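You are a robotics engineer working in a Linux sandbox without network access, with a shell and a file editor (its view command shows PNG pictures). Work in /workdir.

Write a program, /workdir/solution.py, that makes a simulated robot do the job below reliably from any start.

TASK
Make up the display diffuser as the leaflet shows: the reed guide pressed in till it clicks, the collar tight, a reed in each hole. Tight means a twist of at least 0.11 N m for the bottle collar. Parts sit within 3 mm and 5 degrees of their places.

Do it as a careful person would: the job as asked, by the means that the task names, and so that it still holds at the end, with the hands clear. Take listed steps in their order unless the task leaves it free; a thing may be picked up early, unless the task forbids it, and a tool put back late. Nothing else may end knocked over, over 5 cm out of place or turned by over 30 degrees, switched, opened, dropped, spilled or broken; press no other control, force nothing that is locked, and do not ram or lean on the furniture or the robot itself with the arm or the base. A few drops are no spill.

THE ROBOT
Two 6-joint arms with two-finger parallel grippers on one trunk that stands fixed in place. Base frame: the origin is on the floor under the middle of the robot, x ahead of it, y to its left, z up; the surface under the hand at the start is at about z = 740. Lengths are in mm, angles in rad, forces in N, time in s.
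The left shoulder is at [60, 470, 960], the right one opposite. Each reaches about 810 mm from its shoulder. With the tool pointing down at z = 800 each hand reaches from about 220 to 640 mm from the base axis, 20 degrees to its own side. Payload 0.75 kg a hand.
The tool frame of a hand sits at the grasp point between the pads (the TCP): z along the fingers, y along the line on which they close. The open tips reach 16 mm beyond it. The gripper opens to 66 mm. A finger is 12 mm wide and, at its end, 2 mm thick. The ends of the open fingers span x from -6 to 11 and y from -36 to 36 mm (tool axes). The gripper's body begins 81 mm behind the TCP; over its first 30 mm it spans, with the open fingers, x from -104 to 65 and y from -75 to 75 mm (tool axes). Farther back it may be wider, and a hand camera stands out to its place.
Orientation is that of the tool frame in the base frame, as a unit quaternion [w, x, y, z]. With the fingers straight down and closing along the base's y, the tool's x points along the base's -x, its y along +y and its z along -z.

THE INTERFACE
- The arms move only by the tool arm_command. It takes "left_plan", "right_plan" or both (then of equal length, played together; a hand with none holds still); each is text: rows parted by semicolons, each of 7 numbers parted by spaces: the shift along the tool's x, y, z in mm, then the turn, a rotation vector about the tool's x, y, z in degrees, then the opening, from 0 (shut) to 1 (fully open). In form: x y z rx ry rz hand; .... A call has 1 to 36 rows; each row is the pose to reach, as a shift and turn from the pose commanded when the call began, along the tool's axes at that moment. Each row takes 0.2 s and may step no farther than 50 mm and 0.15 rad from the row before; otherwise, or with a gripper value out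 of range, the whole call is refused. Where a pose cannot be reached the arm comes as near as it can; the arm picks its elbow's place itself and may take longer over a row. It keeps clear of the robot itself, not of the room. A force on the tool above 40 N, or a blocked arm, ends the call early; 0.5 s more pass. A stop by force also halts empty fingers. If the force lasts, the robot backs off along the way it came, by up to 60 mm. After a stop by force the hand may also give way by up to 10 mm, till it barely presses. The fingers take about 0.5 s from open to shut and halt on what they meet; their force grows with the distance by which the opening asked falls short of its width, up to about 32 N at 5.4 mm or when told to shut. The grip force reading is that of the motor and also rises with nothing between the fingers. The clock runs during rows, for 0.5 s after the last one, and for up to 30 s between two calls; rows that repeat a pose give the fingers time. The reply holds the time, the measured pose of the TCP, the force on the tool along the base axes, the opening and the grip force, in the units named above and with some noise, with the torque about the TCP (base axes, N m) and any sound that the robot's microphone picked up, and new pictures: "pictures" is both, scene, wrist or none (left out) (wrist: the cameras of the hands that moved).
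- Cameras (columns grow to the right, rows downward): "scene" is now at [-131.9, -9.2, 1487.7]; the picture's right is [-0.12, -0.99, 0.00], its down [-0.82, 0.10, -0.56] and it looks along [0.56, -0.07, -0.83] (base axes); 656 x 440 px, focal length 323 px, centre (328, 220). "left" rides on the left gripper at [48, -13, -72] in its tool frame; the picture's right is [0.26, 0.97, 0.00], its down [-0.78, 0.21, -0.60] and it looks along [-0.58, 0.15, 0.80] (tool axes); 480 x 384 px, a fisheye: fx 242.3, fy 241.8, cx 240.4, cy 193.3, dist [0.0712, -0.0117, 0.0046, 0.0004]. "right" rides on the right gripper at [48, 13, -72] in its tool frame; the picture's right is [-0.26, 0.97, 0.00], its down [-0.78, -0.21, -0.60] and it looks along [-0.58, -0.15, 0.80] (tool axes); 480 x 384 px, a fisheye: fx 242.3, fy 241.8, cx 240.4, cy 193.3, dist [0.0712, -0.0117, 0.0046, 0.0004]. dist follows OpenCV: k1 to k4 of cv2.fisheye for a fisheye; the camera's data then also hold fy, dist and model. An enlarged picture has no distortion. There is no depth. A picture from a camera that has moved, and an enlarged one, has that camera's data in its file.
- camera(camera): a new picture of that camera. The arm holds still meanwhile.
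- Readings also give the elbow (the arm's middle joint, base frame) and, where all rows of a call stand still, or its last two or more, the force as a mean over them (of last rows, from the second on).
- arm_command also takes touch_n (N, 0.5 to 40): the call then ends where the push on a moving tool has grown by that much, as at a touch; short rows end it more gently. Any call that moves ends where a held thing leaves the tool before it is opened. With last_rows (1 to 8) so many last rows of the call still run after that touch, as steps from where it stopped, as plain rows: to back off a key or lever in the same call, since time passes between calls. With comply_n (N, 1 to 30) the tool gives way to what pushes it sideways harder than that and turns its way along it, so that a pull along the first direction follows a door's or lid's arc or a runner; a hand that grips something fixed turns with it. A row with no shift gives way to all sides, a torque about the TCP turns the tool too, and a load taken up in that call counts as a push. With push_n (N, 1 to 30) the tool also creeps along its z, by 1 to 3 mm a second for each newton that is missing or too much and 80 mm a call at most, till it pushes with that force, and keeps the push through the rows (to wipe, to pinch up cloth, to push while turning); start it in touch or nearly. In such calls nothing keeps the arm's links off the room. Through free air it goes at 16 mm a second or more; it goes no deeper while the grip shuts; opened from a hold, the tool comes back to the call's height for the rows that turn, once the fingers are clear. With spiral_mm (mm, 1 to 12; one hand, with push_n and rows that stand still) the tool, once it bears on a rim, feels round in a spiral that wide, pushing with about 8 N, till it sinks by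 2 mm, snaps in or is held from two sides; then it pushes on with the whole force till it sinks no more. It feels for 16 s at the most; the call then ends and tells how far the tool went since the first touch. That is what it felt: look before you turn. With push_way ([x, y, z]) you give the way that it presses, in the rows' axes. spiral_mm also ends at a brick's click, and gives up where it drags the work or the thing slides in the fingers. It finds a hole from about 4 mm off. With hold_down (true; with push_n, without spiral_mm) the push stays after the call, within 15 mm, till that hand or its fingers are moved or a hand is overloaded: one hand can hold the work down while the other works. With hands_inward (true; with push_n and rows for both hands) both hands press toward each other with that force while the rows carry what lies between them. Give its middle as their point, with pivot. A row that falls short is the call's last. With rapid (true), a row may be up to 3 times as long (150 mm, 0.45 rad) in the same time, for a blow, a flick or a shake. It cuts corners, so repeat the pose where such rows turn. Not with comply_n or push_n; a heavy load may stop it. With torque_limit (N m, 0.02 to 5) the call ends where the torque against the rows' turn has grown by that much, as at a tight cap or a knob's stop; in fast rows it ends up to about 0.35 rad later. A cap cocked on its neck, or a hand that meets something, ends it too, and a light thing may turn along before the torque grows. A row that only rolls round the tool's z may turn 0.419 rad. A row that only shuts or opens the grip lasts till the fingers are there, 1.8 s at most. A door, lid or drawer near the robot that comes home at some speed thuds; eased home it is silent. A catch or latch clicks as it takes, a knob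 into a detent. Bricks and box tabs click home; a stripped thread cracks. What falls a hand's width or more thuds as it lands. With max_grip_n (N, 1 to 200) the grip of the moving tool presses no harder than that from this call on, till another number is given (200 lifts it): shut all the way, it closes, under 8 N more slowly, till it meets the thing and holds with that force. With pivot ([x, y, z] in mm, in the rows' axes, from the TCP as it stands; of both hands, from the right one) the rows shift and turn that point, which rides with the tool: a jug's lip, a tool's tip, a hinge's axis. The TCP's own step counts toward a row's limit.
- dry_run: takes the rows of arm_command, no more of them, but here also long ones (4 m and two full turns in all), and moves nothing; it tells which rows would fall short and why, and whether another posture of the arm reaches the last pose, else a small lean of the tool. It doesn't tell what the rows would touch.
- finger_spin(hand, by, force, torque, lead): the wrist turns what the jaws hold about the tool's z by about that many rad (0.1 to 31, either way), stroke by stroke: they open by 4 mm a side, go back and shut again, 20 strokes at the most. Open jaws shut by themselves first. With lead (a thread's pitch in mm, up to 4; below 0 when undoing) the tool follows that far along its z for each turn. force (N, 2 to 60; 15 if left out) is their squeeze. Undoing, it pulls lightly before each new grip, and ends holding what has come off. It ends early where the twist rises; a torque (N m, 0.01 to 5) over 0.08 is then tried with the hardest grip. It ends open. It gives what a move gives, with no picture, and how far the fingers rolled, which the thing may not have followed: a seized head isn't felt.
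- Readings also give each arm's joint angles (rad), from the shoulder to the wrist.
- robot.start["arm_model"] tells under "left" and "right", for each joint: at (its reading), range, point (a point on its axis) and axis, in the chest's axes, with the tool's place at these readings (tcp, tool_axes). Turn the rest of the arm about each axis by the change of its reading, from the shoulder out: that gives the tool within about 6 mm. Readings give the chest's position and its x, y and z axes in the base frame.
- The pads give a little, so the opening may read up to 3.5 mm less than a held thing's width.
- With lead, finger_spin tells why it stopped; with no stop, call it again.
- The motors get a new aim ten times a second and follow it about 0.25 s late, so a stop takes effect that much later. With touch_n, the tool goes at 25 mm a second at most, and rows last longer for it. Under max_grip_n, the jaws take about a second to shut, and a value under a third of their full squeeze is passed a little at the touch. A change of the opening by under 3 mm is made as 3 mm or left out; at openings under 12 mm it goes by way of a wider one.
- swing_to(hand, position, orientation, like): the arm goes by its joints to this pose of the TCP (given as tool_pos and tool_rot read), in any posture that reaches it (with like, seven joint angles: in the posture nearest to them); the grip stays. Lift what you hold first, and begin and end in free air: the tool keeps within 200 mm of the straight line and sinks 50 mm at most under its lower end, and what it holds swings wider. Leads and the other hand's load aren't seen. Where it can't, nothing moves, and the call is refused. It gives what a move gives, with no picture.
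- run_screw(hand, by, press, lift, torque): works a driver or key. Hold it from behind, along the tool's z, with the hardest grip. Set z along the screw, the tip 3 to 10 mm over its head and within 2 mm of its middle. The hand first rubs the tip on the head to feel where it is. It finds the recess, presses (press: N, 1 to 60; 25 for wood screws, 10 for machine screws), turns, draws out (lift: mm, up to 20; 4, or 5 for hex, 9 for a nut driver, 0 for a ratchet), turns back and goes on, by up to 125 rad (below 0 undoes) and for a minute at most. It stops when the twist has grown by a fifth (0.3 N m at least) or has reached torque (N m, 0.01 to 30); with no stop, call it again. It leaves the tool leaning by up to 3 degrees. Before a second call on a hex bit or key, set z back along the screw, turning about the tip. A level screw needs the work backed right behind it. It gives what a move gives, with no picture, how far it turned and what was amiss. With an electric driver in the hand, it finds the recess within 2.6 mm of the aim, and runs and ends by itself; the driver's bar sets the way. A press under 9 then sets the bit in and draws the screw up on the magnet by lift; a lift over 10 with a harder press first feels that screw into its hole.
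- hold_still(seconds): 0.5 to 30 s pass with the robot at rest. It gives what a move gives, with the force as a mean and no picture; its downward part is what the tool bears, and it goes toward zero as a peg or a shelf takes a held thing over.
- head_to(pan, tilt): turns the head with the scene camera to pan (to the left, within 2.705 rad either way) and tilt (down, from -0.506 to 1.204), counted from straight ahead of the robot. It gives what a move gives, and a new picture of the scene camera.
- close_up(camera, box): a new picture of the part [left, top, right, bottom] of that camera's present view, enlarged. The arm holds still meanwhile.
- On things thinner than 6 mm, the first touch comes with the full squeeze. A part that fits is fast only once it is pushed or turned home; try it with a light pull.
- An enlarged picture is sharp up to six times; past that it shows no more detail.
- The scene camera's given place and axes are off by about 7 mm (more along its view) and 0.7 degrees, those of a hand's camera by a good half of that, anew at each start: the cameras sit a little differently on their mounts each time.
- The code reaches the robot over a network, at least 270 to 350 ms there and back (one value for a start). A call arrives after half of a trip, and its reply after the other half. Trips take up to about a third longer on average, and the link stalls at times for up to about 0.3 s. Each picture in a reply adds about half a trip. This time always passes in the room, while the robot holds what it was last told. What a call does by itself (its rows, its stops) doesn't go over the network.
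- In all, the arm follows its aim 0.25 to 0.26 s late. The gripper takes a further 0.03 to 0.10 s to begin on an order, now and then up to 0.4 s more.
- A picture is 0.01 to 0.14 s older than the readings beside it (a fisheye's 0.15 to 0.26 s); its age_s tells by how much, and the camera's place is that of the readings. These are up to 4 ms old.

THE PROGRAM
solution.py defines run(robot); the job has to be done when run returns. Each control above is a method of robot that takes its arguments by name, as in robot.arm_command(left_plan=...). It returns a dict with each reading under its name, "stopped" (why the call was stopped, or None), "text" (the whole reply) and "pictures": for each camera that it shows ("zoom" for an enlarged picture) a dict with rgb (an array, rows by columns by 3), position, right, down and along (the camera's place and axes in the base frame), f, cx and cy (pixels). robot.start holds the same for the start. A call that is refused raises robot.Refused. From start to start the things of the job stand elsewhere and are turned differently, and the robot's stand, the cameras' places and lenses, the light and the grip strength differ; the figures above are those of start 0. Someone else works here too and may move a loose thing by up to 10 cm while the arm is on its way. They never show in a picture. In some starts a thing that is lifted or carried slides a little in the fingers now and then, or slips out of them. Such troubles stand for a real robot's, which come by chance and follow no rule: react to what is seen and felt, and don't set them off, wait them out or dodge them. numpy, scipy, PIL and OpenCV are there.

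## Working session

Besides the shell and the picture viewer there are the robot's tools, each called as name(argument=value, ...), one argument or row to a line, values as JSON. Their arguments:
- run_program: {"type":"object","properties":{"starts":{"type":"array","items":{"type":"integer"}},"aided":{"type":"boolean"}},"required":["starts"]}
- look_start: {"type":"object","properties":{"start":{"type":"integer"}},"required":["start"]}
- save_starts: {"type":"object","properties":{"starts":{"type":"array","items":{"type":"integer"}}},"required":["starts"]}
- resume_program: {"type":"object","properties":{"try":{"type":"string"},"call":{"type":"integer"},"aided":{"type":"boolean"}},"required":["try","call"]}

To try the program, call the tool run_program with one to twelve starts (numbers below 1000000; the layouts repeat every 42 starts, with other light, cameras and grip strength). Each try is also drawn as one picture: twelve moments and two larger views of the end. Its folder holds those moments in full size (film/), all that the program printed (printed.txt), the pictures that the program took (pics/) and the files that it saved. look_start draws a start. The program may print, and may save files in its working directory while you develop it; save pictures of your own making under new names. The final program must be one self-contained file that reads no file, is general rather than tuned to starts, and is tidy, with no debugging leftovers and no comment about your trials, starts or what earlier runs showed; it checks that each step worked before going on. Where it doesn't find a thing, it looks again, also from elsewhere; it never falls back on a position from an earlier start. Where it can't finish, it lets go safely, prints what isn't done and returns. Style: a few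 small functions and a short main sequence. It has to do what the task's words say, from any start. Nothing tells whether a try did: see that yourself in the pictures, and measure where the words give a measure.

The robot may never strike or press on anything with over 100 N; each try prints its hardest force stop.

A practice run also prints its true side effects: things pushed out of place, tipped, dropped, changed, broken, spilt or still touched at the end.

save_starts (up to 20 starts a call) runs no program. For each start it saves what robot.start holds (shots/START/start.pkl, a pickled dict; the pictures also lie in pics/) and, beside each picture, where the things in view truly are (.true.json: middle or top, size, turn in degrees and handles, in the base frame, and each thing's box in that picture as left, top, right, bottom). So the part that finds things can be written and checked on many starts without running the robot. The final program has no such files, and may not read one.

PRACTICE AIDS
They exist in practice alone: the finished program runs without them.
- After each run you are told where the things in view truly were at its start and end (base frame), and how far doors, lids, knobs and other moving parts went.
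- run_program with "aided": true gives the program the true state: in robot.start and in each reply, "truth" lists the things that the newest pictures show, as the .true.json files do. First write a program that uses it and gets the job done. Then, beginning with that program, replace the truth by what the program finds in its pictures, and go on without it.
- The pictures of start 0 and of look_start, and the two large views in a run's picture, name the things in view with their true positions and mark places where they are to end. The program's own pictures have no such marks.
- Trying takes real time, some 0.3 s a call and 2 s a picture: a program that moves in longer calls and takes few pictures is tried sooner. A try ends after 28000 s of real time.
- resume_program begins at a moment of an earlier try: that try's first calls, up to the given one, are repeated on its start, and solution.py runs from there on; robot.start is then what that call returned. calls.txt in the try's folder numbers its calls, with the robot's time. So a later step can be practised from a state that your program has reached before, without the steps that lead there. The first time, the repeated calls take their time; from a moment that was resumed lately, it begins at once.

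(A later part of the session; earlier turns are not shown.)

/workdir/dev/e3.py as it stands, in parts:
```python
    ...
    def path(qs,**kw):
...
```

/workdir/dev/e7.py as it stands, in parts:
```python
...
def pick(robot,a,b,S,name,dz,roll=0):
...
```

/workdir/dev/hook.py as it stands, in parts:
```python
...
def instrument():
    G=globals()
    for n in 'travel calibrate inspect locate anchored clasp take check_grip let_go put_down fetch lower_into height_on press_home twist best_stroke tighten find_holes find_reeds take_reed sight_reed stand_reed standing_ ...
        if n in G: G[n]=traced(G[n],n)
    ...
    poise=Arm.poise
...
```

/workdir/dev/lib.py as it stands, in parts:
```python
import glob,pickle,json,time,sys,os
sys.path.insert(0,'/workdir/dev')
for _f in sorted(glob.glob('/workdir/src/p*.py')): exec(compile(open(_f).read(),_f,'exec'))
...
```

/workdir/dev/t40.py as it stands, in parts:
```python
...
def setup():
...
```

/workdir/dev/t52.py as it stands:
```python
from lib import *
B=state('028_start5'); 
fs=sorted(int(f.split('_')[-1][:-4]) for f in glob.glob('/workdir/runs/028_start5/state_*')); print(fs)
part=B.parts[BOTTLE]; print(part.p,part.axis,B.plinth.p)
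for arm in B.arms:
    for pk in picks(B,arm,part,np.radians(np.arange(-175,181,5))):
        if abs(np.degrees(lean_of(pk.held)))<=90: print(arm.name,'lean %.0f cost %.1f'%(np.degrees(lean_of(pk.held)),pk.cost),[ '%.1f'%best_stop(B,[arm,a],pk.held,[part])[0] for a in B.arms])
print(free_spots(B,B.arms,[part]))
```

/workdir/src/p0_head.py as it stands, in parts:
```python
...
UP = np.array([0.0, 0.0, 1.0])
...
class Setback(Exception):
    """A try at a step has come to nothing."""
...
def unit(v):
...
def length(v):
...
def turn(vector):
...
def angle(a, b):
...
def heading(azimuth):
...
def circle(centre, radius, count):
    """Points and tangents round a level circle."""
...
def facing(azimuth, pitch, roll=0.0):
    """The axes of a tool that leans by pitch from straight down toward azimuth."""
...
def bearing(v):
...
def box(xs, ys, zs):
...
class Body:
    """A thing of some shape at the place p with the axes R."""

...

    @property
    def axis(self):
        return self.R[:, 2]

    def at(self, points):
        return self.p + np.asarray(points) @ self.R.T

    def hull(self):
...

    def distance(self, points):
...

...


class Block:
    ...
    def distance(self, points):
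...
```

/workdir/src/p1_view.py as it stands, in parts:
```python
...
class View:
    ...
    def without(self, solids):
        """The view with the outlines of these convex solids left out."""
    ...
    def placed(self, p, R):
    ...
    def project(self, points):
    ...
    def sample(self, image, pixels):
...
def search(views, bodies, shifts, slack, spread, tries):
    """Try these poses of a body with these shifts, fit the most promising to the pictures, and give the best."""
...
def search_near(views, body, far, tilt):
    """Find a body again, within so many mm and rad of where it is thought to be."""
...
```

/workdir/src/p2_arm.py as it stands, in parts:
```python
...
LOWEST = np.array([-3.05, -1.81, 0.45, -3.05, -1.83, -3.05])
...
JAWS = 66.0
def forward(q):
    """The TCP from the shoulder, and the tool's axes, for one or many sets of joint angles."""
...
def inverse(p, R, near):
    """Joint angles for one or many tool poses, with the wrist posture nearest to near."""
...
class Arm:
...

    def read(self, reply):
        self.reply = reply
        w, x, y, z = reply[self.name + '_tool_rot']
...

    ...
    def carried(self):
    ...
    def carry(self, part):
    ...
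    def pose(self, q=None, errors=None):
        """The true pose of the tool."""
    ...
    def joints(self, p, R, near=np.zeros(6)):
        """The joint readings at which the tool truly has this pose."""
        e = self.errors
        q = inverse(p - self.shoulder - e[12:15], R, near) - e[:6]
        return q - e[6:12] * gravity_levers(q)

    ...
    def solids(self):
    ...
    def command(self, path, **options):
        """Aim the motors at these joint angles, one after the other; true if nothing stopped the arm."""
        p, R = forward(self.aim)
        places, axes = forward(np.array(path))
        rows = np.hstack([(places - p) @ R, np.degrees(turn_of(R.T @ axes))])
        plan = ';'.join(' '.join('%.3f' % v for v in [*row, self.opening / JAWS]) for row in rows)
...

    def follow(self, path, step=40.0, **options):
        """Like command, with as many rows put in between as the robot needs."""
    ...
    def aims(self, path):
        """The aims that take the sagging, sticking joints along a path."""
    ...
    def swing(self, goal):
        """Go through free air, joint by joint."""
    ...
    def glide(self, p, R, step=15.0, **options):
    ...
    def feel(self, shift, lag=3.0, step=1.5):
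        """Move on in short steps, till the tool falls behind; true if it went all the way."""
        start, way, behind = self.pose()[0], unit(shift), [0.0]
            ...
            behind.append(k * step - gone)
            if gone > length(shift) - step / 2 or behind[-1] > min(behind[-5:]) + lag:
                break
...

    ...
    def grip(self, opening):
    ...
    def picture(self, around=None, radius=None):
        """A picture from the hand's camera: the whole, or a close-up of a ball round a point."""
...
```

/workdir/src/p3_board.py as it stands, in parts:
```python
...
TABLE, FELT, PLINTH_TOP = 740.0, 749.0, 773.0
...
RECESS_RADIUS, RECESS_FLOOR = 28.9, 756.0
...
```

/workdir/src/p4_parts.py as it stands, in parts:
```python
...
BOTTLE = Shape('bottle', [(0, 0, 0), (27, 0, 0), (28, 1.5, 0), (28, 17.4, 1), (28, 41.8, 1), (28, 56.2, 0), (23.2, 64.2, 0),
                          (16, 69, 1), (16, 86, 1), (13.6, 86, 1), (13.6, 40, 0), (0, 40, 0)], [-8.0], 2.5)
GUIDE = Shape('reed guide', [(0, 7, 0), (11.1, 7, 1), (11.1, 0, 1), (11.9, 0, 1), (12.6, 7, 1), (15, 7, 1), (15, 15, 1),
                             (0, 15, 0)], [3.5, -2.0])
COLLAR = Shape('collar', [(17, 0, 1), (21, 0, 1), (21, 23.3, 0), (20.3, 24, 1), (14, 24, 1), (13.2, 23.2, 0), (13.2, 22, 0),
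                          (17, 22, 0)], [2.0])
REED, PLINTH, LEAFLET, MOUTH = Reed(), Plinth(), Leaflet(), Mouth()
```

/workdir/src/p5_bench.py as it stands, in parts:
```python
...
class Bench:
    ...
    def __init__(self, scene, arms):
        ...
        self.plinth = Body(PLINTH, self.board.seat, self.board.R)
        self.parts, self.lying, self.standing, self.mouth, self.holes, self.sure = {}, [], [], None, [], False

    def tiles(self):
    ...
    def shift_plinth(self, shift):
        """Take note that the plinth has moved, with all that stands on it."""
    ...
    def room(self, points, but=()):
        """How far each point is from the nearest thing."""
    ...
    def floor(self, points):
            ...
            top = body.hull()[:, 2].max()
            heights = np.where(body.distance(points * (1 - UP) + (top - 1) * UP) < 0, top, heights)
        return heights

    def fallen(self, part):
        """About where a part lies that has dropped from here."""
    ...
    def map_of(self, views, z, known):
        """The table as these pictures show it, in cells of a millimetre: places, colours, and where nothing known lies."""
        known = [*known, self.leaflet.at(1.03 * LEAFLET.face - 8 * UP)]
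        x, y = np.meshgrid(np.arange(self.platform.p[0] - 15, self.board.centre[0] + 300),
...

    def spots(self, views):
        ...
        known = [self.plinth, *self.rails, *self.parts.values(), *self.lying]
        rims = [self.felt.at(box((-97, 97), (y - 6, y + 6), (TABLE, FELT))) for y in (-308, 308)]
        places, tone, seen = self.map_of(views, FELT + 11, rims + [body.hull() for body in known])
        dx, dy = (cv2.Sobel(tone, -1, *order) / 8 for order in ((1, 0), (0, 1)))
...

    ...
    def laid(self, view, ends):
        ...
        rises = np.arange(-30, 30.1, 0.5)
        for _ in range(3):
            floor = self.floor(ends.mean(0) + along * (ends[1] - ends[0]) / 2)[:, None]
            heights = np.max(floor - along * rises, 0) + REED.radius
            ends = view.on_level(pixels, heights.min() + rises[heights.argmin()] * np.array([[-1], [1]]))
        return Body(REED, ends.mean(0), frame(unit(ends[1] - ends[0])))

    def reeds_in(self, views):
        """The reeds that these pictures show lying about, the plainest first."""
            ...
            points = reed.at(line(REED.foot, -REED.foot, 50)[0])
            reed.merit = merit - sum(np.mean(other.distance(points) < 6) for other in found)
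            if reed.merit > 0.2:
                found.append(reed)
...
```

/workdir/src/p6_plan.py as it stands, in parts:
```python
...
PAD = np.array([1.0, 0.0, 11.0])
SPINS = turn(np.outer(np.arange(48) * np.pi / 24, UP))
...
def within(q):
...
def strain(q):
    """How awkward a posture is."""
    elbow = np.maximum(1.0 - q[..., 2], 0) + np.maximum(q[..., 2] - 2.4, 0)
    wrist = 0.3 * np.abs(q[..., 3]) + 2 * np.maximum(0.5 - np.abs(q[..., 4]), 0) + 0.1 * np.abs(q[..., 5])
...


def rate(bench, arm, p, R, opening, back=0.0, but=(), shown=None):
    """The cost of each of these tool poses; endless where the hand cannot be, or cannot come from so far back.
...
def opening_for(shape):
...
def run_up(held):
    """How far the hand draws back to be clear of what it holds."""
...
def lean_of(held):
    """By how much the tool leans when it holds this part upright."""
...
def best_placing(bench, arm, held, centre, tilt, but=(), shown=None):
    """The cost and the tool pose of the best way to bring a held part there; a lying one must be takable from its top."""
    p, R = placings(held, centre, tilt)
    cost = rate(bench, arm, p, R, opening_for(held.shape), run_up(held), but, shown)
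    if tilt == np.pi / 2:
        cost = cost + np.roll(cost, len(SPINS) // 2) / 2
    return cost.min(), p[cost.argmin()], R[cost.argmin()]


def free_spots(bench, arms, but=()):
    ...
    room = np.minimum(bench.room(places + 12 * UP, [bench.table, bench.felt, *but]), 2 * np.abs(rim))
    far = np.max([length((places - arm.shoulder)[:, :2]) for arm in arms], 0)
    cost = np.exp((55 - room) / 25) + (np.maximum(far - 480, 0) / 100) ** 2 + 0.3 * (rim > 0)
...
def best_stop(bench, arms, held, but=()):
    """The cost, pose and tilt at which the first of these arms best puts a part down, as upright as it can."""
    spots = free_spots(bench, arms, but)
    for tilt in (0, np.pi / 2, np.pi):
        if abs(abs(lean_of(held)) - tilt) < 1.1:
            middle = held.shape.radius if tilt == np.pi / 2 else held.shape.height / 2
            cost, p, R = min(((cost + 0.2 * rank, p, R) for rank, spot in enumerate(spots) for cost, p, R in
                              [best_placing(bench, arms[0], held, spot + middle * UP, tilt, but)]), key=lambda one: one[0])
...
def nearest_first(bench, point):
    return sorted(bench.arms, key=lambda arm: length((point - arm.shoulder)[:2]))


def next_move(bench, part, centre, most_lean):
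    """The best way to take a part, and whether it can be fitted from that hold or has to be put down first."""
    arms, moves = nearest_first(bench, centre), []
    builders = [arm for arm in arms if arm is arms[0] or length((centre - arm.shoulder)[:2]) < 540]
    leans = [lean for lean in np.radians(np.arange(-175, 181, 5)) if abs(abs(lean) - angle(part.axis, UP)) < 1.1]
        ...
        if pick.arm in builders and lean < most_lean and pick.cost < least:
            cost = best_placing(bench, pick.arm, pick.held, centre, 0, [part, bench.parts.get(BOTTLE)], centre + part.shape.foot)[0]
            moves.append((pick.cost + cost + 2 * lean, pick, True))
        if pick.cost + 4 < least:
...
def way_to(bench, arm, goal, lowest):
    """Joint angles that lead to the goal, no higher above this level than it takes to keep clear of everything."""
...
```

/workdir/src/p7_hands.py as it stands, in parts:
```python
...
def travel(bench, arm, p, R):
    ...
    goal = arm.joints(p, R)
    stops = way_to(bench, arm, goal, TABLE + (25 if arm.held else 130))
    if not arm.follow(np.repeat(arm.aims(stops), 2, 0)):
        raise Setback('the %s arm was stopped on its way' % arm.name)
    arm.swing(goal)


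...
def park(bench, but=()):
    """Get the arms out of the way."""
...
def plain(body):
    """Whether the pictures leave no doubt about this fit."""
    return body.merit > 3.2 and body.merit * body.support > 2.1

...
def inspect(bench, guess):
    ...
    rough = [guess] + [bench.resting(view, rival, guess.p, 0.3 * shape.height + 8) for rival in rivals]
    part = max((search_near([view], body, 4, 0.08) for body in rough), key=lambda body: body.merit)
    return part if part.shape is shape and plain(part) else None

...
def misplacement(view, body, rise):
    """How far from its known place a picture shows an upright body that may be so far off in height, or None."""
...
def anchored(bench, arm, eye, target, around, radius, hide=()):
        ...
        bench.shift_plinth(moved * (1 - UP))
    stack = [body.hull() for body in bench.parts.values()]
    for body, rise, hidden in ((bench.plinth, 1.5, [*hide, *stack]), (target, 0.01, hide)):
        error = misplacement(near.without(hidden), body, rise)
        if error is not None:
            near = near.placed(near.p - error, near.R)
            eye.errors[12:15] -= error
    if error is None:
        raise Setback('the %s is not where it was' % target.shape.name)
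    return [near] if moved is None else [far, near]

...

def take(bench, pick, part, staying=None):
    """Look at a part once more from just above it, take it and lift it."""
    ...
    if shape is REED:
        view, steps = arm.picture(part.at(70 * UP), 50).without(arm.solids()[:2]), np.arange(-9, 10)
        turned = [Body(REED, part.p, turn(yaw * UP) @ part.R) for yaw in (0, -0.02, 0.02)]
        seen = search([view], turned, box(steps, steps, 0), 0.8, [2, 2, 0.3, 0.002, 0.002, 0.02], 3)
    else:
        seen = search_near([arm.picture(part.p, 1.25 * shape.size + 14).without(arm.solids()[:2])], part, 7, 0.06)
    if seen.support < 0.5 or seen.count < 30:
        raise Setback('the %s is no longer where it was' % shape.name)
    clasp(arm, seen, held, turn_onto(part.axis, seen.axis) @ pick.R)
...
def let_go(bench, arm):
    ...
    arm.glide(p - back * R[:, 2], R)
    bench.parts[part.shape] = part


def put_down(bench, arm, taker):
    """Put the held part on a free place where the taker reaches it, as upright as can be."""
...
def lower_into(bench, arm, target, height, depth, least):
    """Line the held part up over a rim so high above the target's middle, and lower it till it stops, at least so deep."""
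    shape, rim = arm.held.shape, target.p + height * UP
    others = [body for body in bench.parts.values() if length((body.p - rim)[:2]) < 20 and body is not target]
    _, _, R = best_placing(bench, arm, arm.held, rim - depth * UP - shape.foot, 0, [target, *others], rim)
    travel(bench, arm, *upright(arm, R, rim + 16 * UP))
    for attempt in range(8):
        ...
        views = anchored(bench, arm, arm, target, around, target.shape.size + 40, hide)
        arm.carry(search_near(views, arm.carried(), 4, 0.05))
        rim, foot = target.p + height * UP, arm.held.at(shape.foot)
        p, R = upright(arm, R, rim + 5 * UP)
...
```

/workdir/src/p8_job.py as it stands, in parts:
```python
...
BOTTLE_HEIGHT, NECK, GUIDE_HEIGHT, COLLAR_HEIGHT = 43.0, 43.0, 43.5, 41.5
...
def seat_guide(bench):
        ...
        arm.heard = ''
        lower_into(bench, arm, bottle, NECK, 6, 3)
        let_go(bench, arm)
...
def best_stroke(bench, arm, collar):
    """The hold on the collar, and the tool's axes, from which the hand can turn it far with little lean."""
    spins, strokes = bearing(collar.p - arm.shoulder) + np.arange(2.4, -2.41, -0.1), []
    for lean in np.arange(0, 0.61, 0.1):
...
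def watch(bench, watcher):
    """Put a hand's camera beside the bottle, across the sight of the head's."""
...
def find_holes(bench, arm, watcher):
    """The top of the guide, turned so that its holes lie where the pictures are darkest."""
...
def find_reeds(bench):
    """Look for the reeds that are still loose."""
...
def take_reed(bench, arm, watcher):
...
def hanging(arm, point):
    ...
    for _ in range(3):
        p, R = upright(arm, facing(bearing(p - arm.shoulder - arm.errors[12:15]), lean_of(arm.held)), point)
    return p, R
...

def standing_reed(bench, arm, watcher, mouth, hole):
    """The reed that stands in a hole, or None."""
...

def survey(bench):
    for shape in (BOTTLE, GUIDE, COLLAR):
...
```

```bash
cd /workdir; cp -r src src_028; python3 - <<'E'
import re
def sub(f,a,b,n=1):
    s=open('src/'+f).read(); assert s.count(a)>=1,(f,a); 
    if n==1: assert s.count(a)==1,(f,a,s.count(a))
    open('src/'+f,'w').write(s.replace(a,b))
# arm
sub('p2_arm.py','''    def read(self, reply):
''','''    @property
    def base(self):
        return self.shoulder + self.errors[12:15]

    def read(self, reply):
''')
sub('p2_arm.py','q = inverse(p - self.shoulder - e[12:15], R, near) - e[:6]','q = inverse(p - self.base, R, near) - e[:6]')
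sub('p2_arm.py','''        p, R = forward(self.aim)
        places, axes = forward(np.array(path))
''','''        if min(aim[2] for aim in path) < LOWEST[2] - 0.15:
            raise Setback('the %s arm cannot reach so far' % self.name)
        p, R = forward(self.aim)
        places, axes = forward(np.array(path))
''')
sub('p2_arm.py','behind[-1] > min(behind[-5:]) + lag:','behind[-1] > min(behind[-5:]) + lag * (1 if gone > 3 else 1.8):')
sub('p2_arm.py','''        """Move on in short steps, till the tool falls behind; true if it went all the way."""''',
'''        """Move on in short steps, till the tool falls behind by more than its joints stick; true if it went all the way."""''')
# bench
sub('p5_bench.py','''            heights = np.where(body.distance(points * (1 - UP) + (top - 1) * UP) < 0, top, heights)
        return heights
''','''            heights = np.where(body.distance(points * (1 - UP) + (top - 1) * UP) < 0, top, heights)
        return np.where(length((points - self.plinth.p)[..., :2]) < RECESS_RADIUS, RECESS_FLOOR, heights)
''')
sub('p5_bench.py','''        self.parts, self.lying, self.standing, self.mouth, self.holes, self.sure = {}, [], [], None, [], False
''','''        self.rims = [self.felt.at(box((-97, 97), (y - 6, y + 6), (TABLE, FELT))) for y in (-308, 308)]
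        self.parts, self.sure, self.mouth = {}, False, None
        self.lying, self.standing, self.missed = [], [], []
''')
sub('p5_bench.py','''        rims = [self.felt.at(box((-97, 97), (y - 6, y + 6), (TABLE, FELT))) for y in (-308, 308)]
        places, tone, seen = self.map_of(views, FELT + 11, rims + [body.hull() for body in known])''','''        places, tone, seen = self.map_of(views, FELT + 11, [body.hull() for body in known])''')
sub('p5_bench.py','known = [*known, self.leaflet.at(','known = [*known, *self.rims, self.leaflet.at(')
sub('p5_bench.py','''            reed.merit = merit - sum(np.mean(other.distance(points) < 6) for other in found)
''','''            reed.merit = merit - sum(share * np.mean(other.distance(points) < 6)
                                     for share, others in ((1, found), (0.3, self.missed)) for other in others)
''')
# plan
sub('p6_plan.py','''    elbow = np.maximum(1.0 - q[..., 2], 0) + np.maximum''','''    elbow = 1.5 * np.maximum(1.05 - q[..., 2], 0) + np.maximum''')
sub('p6_plan.py','''    cost = rate(bench, arm, p, R, opening_for(held.shape), run_up(held), but, shown)
    if tilt == np.pi / 2:
        cost = cost + np.roll(cost, len(SPINS) // 2) / 2
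''','''    cost = rate(bench, arm, p, R, opening_for(held.shape), run_up(held), but, shown)
    cost[bench.room(p[:, None] + held.hull() @ np.swapaxes(R, 1, 2), [bench.table, bench.felt, *but]).min(1) < 5] = np.inf
    if tilt == np.pi / 2 and held.shape is not REED:
        again = facing(bearing(-R @ held.axis), 0.7)
        cost += np.minimum(rate(bench, arm, centre - again @ PAD, again, opening_for(held.shape), 40, but), 6)
''')
sub('p6_plan.py','far = np.max([length((places - arm.shoulder)[:, :2])','far = np.max([length((places - arm.base)[:, :2])')
sub('p6_plan.py','''    for tilt in (0, np.pi / 2, np.pi):
        if abs(abs(lean_of(held)) - tilt) < 1.1:
            middle = held.shape.radius if tilt == np.pi / 2 else held.shape.height / 2
''','''    for tilt in [np.pi / 2] if held.shape is REED else [0, np.pi / 2, np.pi]:
        if abs(abs(lean_of(held)) - tilt) < 1.1:
            middle = max(held.shape.radius, 10) if tilt == np.pi / 2 else held.shape.height / 2
''')
sub('p6_plan.py','length((point - arm.shoulder)[:2]))','length((point - arm.base)[:2]))')
sub('p6_plan.py','length((centre - arm.shoulder)[:2]) < 540','length((centre - arm.base)[:2]) < 540')
sub('p6_plan.py','''            cost = best_placing(bench, pick.arm, pick.held, centre, 0, [part, bench.parts.get(BOTTLE)], centre + part.shape.foot)[0]
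''','''            cost = best_placing(bench, pick.arm, pick.held, centre, 0, [part, *stack(bench)], centre + part.shape.foot)[0]
''')
sub('p6_plan.py','''def next_move(''','''def stack(bench):
    """The plinth and the parts that stand on it."""
    return [body for body in (bench.plinth, *bench.parts.values()) if length((body.p - bench.plinth.p)[:2]) < RECESS_RADIUS]


def next_move(''')
# hands
sub('p7_hands.py','''    stops = way_to(bench, arm, goal, TABLE + (25 if arm.held else 130))
    if not arm.follow(np.repeat(arm.aims(stops), 2, 0)):
        raise Setback('the %s arm was stopped on its way' % arm.name)
    arm.swing(goal)
''','''    for _ in range(3):
        if arm.follow(np.repeat(arm.aims(way_to(bench, arm, goal, TABLE + (25 if arm.held else 130))), 2, 0)):
            return arm.swing(goal)
        if arm.reply['stopped']:
            break
    raise Setback('the %s arm was stopped on its way' % arm.name)
''')
sub('p7_hands.py','body.merit * body.support > 2.1','body.merit * body.support > (1.65 if body.shape is BOTTLE else 2.1)')
sub('p7_hands.py','''    part = max((search_near([view], body, 4, 0.08) for body in rough), key=lambda body: body.merit)
''','''    fits = [search_near([view], body, 12 if body is guess else 4, 0.08) for body in rough]
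    part = max(fits, key=lambda body: body.merit + body.support)
''')
sub('p7_hands.py','''    stack = [body.hull() for body in bench.parts.values()]
    for body, rise, hidden in ((bench.plinth, 1.5, [*hide, *stack]), (target, 0.01, hide)):
        error = misplacement(near.without(hidden), body, rise)
        if error is not None:
            near = near.placed(near.p - error, near.R)
            eye.errors[12:15] -= error
    if error is None:
        raise Setback('the %s is not where it was' % target.shape.name)
''','''    parts, sighted = [body.hull() for body in bench.parts.values()], False
    for body, rise, hidden in ((bench.plinth, 1.5, [*hide, *parts]), (target, 0.01, hide)):
        error = misplacement(near.without(hidden), body, rise)
        if error is not None:
            near, sighted = near.placed(near.p - error, near.R), True
            eye.errors[12:15] -= error
    if not sighted or (moved is None and error is None):
        raise Setback('the %s is not where it was' % target.shape.name)
''')
sub('p7_hands.py','''def take(bench''','''def reed_near(view, reed):
    """Find a lying reed again: first its line, then where that line ends."""
    turned = [Body(REED, reed.p, turn(yaw * UP) @ reed.R) for yaw in (0, -0.02, 0.02)]
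    seen = search([view], turned, np.outer(np.arange(-9, 10), np.cross(reed.axis, UP)), 0.8, [1, 1, 0.3, 0.002, 0.002, 0.02], 3)
    steps, side = np.arange(-15, 15.1, 0.5), 4 * unit(np.cross(seen.axis, view.p - seen.p))
    axis = seen.at(np.outer(steps, UP) - REED.foot)
    on, left, right = (view.sample(view.tone[..., 0], view.project(axis + k * side)) for k in (0, 1, -1))
    ridge = on - np.maximum(left, right)
    seen.p += steps[np.argmax(np.cumsum(ridge - ridge[:8].mean() / 2) - 0.2 * np.abs(steps))] * seen.axis
    return seen


def take(bench''')
sub('p7_hands.py','''        view, steps = arm.picture(part.at(70 * UP), 50).without(arm.solids()[:2]), np.arange(-9, 10)
        turned = [Body(REED, part.p, turn(yaw * UP) @ part.R) for yaw in (0, -0.02, 0.02)]
        seen = search([view], turned, box(steps, steps, 0), 0.8, [2, 2, 0.3, 0.002, 0.002, 0.02], 3)
    else:
        seen = search_near([arm.picture(part.p, 1.25 * shape.size + 14).without(arm.solids()[:2])], part, 7, 0.06)
    if seen.support < 0.5 or seen.count < 30:
        raise''','''        seen = reed_near(arm.picture(part.at(70 * UP), 90).without(arm.solids()[:2]), part)
    else:
        seen = search_near([arm.picture(part.p, 1.25 * shape.size + 14).without(arm.solids()[:2])], part, 7, 0.06)
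    if seen.support < 0.44 or seen.merit < (1.3 if shape is REED else 2.5):
        bench.missed += [part] if shape is REED else []
        raise''')
sub('p7_hands.py','''    bench.parts[part.shape] = part


def put_down''','''    if part.shape is not REED:
        bench.parts[part.shape] = part


def put_down''')
sub('p7_hands.py','''    others = [body for body in bench.parts.values() if length((body.p - rim)[:2]) < 20 and body is not target]
    _, _, R = best_placing(bench, arm, arm.held, rim - depth * UP - shape.foot, 0, [target, *others], rim)
''','''    others = [body for body in stack(bench)[1:] if body is not target]
    _, _, R = best_placing(bench, arm, arm.held, rim - depth * UP - shape.foot, 0, stack(bench), rim)
''')
sub('p7_hands.py','''        arm.carry(search_near(views, arm.carried(), 4, 0.05))
''','''        seen = search_near(views, arm.carried(), 4, 0.05)
        if seen.support > 0.52:
            arm.carry(seen)
''')
# job
sub('p8_job.py','lower_into(bench, arm, bottle, NECK, 6, 3)','lower_into(bench, arm, bottle, NECK, 6, 2)')
sub('p8_job.py','bearing(collar.p - arm.shoulder)','bearing(collar.p - arm.base)')
sub('p8_job.py','bearing(p - arm.shoulder - arm.errors[12:15])','bearing(p - arm.base)')
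s=open('src/p8_job.py').read()
a=s.index('def standing_reed('); b=s.index('def survey(')
s=s[:a]+'''def filled(view, mouth, hole):
    """Whether the tan of a reed crosses the pale far rim of a hole."""
    colours = cv2.GaussianBlur(view.rgb + np.float32(4), (0, 0), 1)
    rim = mouth.at(hole) + 2.8 * heading(bearing(mouth.p - view.p) + np.linspace(-0.7, 0.7, 13))
    rim, face = (view.sample(colours, view.project(points)) for points in (rim, mouth.at(circle([0, 0, 0], 4.5, 40)[0])))
    pale = np.percentile(face, 90, 0)
    return np.max(rim[:, 0] / rim[:, 2]) > 1.27 * pale[0] / pale[2]


def empty_holes(bench, arm):
    """Look which holes have no reed yet; first come those that the arm and the head's camera find at the back."""
    mouth = bench.mouth
    view = bench.scene.picture(mouth.p, 60).without(arm.solids())
    moved = misplacement(view.without([reed.hull() for reed in bench.standing]), mouth, 0.01)
    if moved is None:
        raise Setback('the holes of the guide are not where they were')
    bench.shift_plinth(moved * (1 - UP))
    front = unit((arm.base - mouth.p) * (1 - UP)) + 0.5 * unit((view.p - mouth.p) * (1 - UP))
    bench.standing = [Body(REED, mouth.at(hole) + 10 * UP) for hole in MOUTH.holes if filled(view, mouth, hole)]
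    return sorted((hole for hole in MOUTH.holes if not filled(view, mouth, hole)), key=lambda hole: mouth.at(hole) @ front)


def add_reed(bench):
    """Stand a reed in the next empty hole."""
    arm, watcher = nearest_first(bench, bench.rails[1].p)
    if not bench.mouth:
        find_reeds(bench)
        watch(bench, watcher)
        bench.mouth = find_holes(bench, arm, watcher)
    holes = empty_holes(bench, arm)
    if not holes:
        return
    if not bench.lying:
        find_reeds(bench)
    take_reed(bench, arm, watcher)
    if watcher.parked:
        watch(bench, watcher)
    stand_reed(bench, arm, watcher, bench.mouth, holes[0])
    if len(empty_holes(bench, arm)) >= len(holes):
        raise Setback('the reed does not stand in its hole')


def free_hand(bench, arm):
    """Put down what a hand holds, and draw it back."""
    if arm.held:
        put_down(bench, arm, arm)
    elif not arm.parked:
        arm.grip(max(arm.opening, min(arm.width + 20, JAWS)))
        p, R = arm.pose()
        arm.glide(p - 30 * R[:, 2], R)


def recover(bench):
    """After a setback, get the hands empty and out of the way."""
    for arm in bench.arms:
        for move in (free_hand, lambda bench, arm: park(bench, set(bench.arms) - {arm})):
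            try:
                move(bench, arm)
            except Setback as setback:
                print('Setback:', setback)
        if arm.lost and arm.lost.shape is not REED:
            bench.parts[arm.lost.shape] = bench.fallen(arm.lost)
        arm.lost = None
    bench.sure, bench.lying = False, []


'''+s[b:]
open('src/p8_job.py','w').write(s)
E
sed -i 's/stand_reed standing_reed recover/stand_reed empty_holes recover/' dev/hook.py; cd dev; python3 t52.py
```

```text
[96, 134]
[ 538.02 -257.48  769.07] [ 0.99  0.13 -0.01] [ 384.19 -121.93  756.  ]
right lean -90 cost 0.3 ['7.6', '7.4']
right lean -85 cost 0.4 ['7.5', '7.5']
right lean -80 cost 0.8 ['7.6', '7.6']
right lean -75 cost 2.8 ['7.7', '7.7']
right lean 75 cost 2.3 ['7.7', '7.6']
right lean 80 cost 0.6 ['7.7', '7.5']
right lean 85 cost 0.1 ['7.6', '7.4']
[array([334.,  18., 749.]), array([234.,  -2., 740.]), array([234.,  58., 740.]), array([334.,  78., 749.]), array([234., -62., 740.])]
```

```bash
cd /workdir; cat > dev/ed.py <<'E'
def sub(f,a,b):
    f='/workdir/src/'+f; s=open(f).read(); assert s.count(a)==1,(f,a,s.count(a)); open(f,'w').write(s.replace(a,b))
def between(f,a,b,new):
    f='/workdir/src/'+f; s=open(f).read(); i=s.index(a); j=s.index(b,i); open(f,'w').write(s[:i]+new+s[j:])
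E
python3 - <<'E'
import sys; sys.path.insert(0,'/workdir/dev')
from ed import *
sub('p7_hands.py','if seen.support < 0.44 or seen.merit < (1.3 if shape is REED else 2.5):','if seen.merit * seen.support < 1:')
between('p8_job.py','def free_hand(','def survey(','''def free_hand(bench, arm):
    """Put down what a hand holds, draw it back and park it."""
    if arm.held:
        put_down(bench, arm, arm)
    elif not arm.parked:
        arm.grip(max(arm.opening, min(arm.width + 20, JAWS)))
        p, R = arm.pose()
        if within(arm.joints(p - 30 * R[:, 2], R, arm.q)):
            arm.glide(p - 30 * R[:, 2], R)
    park(bench, [other for other in bench.arms if other is not arm])


def recover(bench):
    """After a setback, get the hands empty and out of the way, and doubt all that was seen."""
    for arm in 3 * bench.arms:
        try:
            free_hand(bench, arm)
        except Setback as setback:
            print('Setback:', setback)
        if arm.lost and arm.lost.shape is not REED:
            bench.parts[arm.lost.shape] = bench.fallen(arm.lost)
        arm.lost = None
    bench.sure, bench.lying = False, []


''')
E
cat > dev/t55.py <<'E'
from t40 import *
def simulate(B,S,centre,ml):
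    o=''
    for k in range(6):
        part=B.parts[S]
        try: pk,d=next_move(B,part,centre,ml)
        except Setback as e: return o+' XX '+str(e)
        o+=' [%s lean %d c%.1f'%(pk.arm.name[0],round(np.degrees(lean_of(pk.held))),pk.cost)
        del B.parts[S]
        if d:
            c,p,R=best_placing(B,pk.arm,pk.held,centre,0,stack(B),centre+S.foot); return o+' fit c%.1f q3 %.2f]'%(c,pk.arm.joints(p,R)[2])
        c,p,R=best_stop(B,[pk.arm,nearest_first(B,centre)[0]],pk.held)
        B.parts[S]=Body(S,p+R@pk.held.p,R@pk.held.R); o+=' -> %s t%.0f]'%(B.parts[S].p[:2].round(),np.degrees(angle(B.parts[S].axis,UP)))
    return o+' XX loop'
if __name__=='__main__':
  for r,B,T in setup():
    if len(sys.argv)>1 and r[9:] not in sys.argv: continue
    sh=np.r_[B.board.centre[:2]-T['diffuser parts board']['centre'][:2],0]
    for a in B.arms: a.errors[12:15]=sh
    print(r[9:],(B.plinth.p-sh)[:2].round(),end=' ')
    for S,centre,ml in ((BOTTLE,43,.75),(GUIDE,86.5,.45),(COLLAR,90,.45)):
        centre=B.plinth.p+centre*UP; print(S.name[0].upper(),simulate(B,S,centre,ml),end=' '); B.parts[S]=Body(S,centre)
    a=nearest_first(B,centre)[0]; s=best_stroke(B,a,B.parts[COLLAR]); print('stroke %.1f %d'%(s[0],np.degrees(lean_of(s[1]))))
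E
cd dev; time python3 t55.py
```

```text
8 [340. -30.] B  [l lean 0 c0.0 -> [274. 102.] t0] [r lean 10 c0.3 fit c0.7 q3 1.27] R  [r lean 140 c2.7 -> [ 494. -338.] t90] [r lean -40 c1.7 -> [ 494. -338.] t0] [r lean 0 c0.6 fit c1.0 q3 1.20] C  [l lean -25 c1.6 -> [274. 102.] t0] [r lean 10 c1.1 fit c0.8 q3 1.22] stroke 4.8 0
5 [ 390. -130.] B  [r lean 90 c0.1 -> [ 534. -442.] t90] [r lean -40 c1.6 fit c1.0 q3 1.25] R  [r lean 20 c1.4 fit c0.8 q3 1.28] C  [l lean -25 c1.0 -> [334.  18.] t0] [r lean 0 c0.4 fit c0.7 q3 1.48] stroke 4.8 0
10 [340. -80.] B  [r lean 20 c0.4 fit c0.7 q3 1.28] R  [r lean 85 c1.3 -> [ 490. -386.] t90] [r lean 50 c1.0 -> [ 490. -386.] t0] [r lean 0 c0.6 fit c1.0 q3 1.45] C  [r lean 20 c1.0 fit c0.7 q3 1.24] stroke 4.8 0
14 [490.  70.] B  [l lean 10 c0.1 fit c0.8 q3 1.02] R  [r lean 125 c3.6 -> [330. -46.] t90] [l lean -45 c2.0 -> [490. 294.] t0] [l lean 10 c0.9 fit c1.3 q3 0.96] C  [l lean -10 c0.5 fit c1.2 q3 0.98] stroke 2.2 5
9 [ 390. -130.] B  [r lean 15 c0.1 fit c0.7 q3 1.38] R  [r lean 145 c3.7 -> [ 534. -446.] t90] [r lean -40 c1.7 -> [ 534. -446.] t0] [r lean 0 c0.5 fit c0.9 q3 1.49] C  [r lean 20 c0.9 fit c0.7 q3 1.28] stroke 4.8 0
7 [340. -80.] B  [r lean -15 c0.5 fit c0.5 q3 1.30] R  [r lean 0 c1.1 fit c1.0 q3 1.45] C  [l lean -25 c1.3 -> [286.  46.] t0] [r lean 5 c0.6 fit c0.8 q3 1.45] stroke 4.8 0
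0 [390.  70.] B  [l lean 0 c0.1 fit c0.6 q3 1.27] R  [l lean 0 c0.8 fit c0.9 q3 1.22] C  [l lean 0 c0.4 fit c0.7 q3 1.22] stroke 4.8 0
1 [440. 120.] B  [l lean 0 c0.0 fit c0.5 q3 1.28] R  [l lean -5 c0.9 fit c0.5 q3 1.15] C  [l lean 0 c0.4 fit c0.7 q3 1.23] stroke 4.8 0
2 [490.  20.] B  [l lean 15 c0.2 fit c1.2 q3 0.86] R  [l lean -15 c1.1 fit c2.1 q3 0.79] C  [l lean -15 c0.6 fit c1.9 q3 0.79] stroke 1.8 17
3 [340.  70.] B  [l lean 0 c0.0 fit c0.7 q3 1.45] R  [l lean 0 c0.9 fit c1.0 q3 1.41] C  [l lean 25 c2.1 fit c0.8 q3 1.13] stroke 4.8 0
4 [490.  20.] B  [l lean 15 c0.2 fit c1.2 q3 0.86] R  [l lean -15 c1.3 fit c2.1 q3 0.79] C  [l lean -20 c0.7 fit c1.6 q3 0.95] stroke 1.8 17
6 [340.  20.] B  [l lean 0 c0.5 fit c0.6 q3 1.19] R  [l lean 0 c1.0 fit c1.0 q3 1.15] C  [l lean 0 c0.5 fit c0.8 q3 1.14] stroke 4.8 0
11 [340. -30.] B  [r lean 35 c0.5 fit c1.1 q3 1.14] R  [r lean 10 c1.6 fit c1.0 q3 1.22] C  [l lean 0 c0.4 -> [250.  90.] t0] [r lean 10 c1.1 fit c0.8 q3 1.22] stroke 4.8 0
12 [440. -80.] B  [r lean 25 c0.6 fit c1.1 q3 1.05] R  [l lean 5 c0.9 -> [298.  10.] t0] [r lean 0 c0.7 fit c0.9 q3 1.03] C  [r lean 0 c0.6 fit c0.8 q3 1.04] stroke 4.8 0
13 [440. -80.] B  [r lean 40 c0.9 fit c1.4 q3 1.12] R  XX no hand can take the reed guide C  [l lean 0 c0.4 -> [286.   6.] t0] [r lean 0 c0.4 fit c0.7 q3 1.04] stroke 4.8 0
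15 [340. 120.] B  [l lean 25 c0.6 fit c0.8 q3 1.45] R  [l lean 0 c1.0 fit c0.9 q3 1.62] C  [l lean -20 c1.5 fit c0.6 q3 1.45] stroke 4.8 0
16 [390.  70.] B  [l lean 5 c0.2 fit c0.7 q3 1.28] R  [l lean 0 c0.7 fit c0.9 q3 1.22] C  [l lean 0 c0.4 fit c0.8 q3 1.22] stroke 4.8 0
18 [340. -80.] B  [r lean 25 c0.4 fit c0.8 q3 1.22] R  [r lean -15 c1.3 fit c0.7 q3 1.30] C  [l lean 5 c0.8 -> [290.  70.] t0] [r lean 5 c0.6 fit c0.8 q3 1.45] stroke 4.8 0
real	1m50.666s
user	1m50.168s
sys	0m1.308s
```

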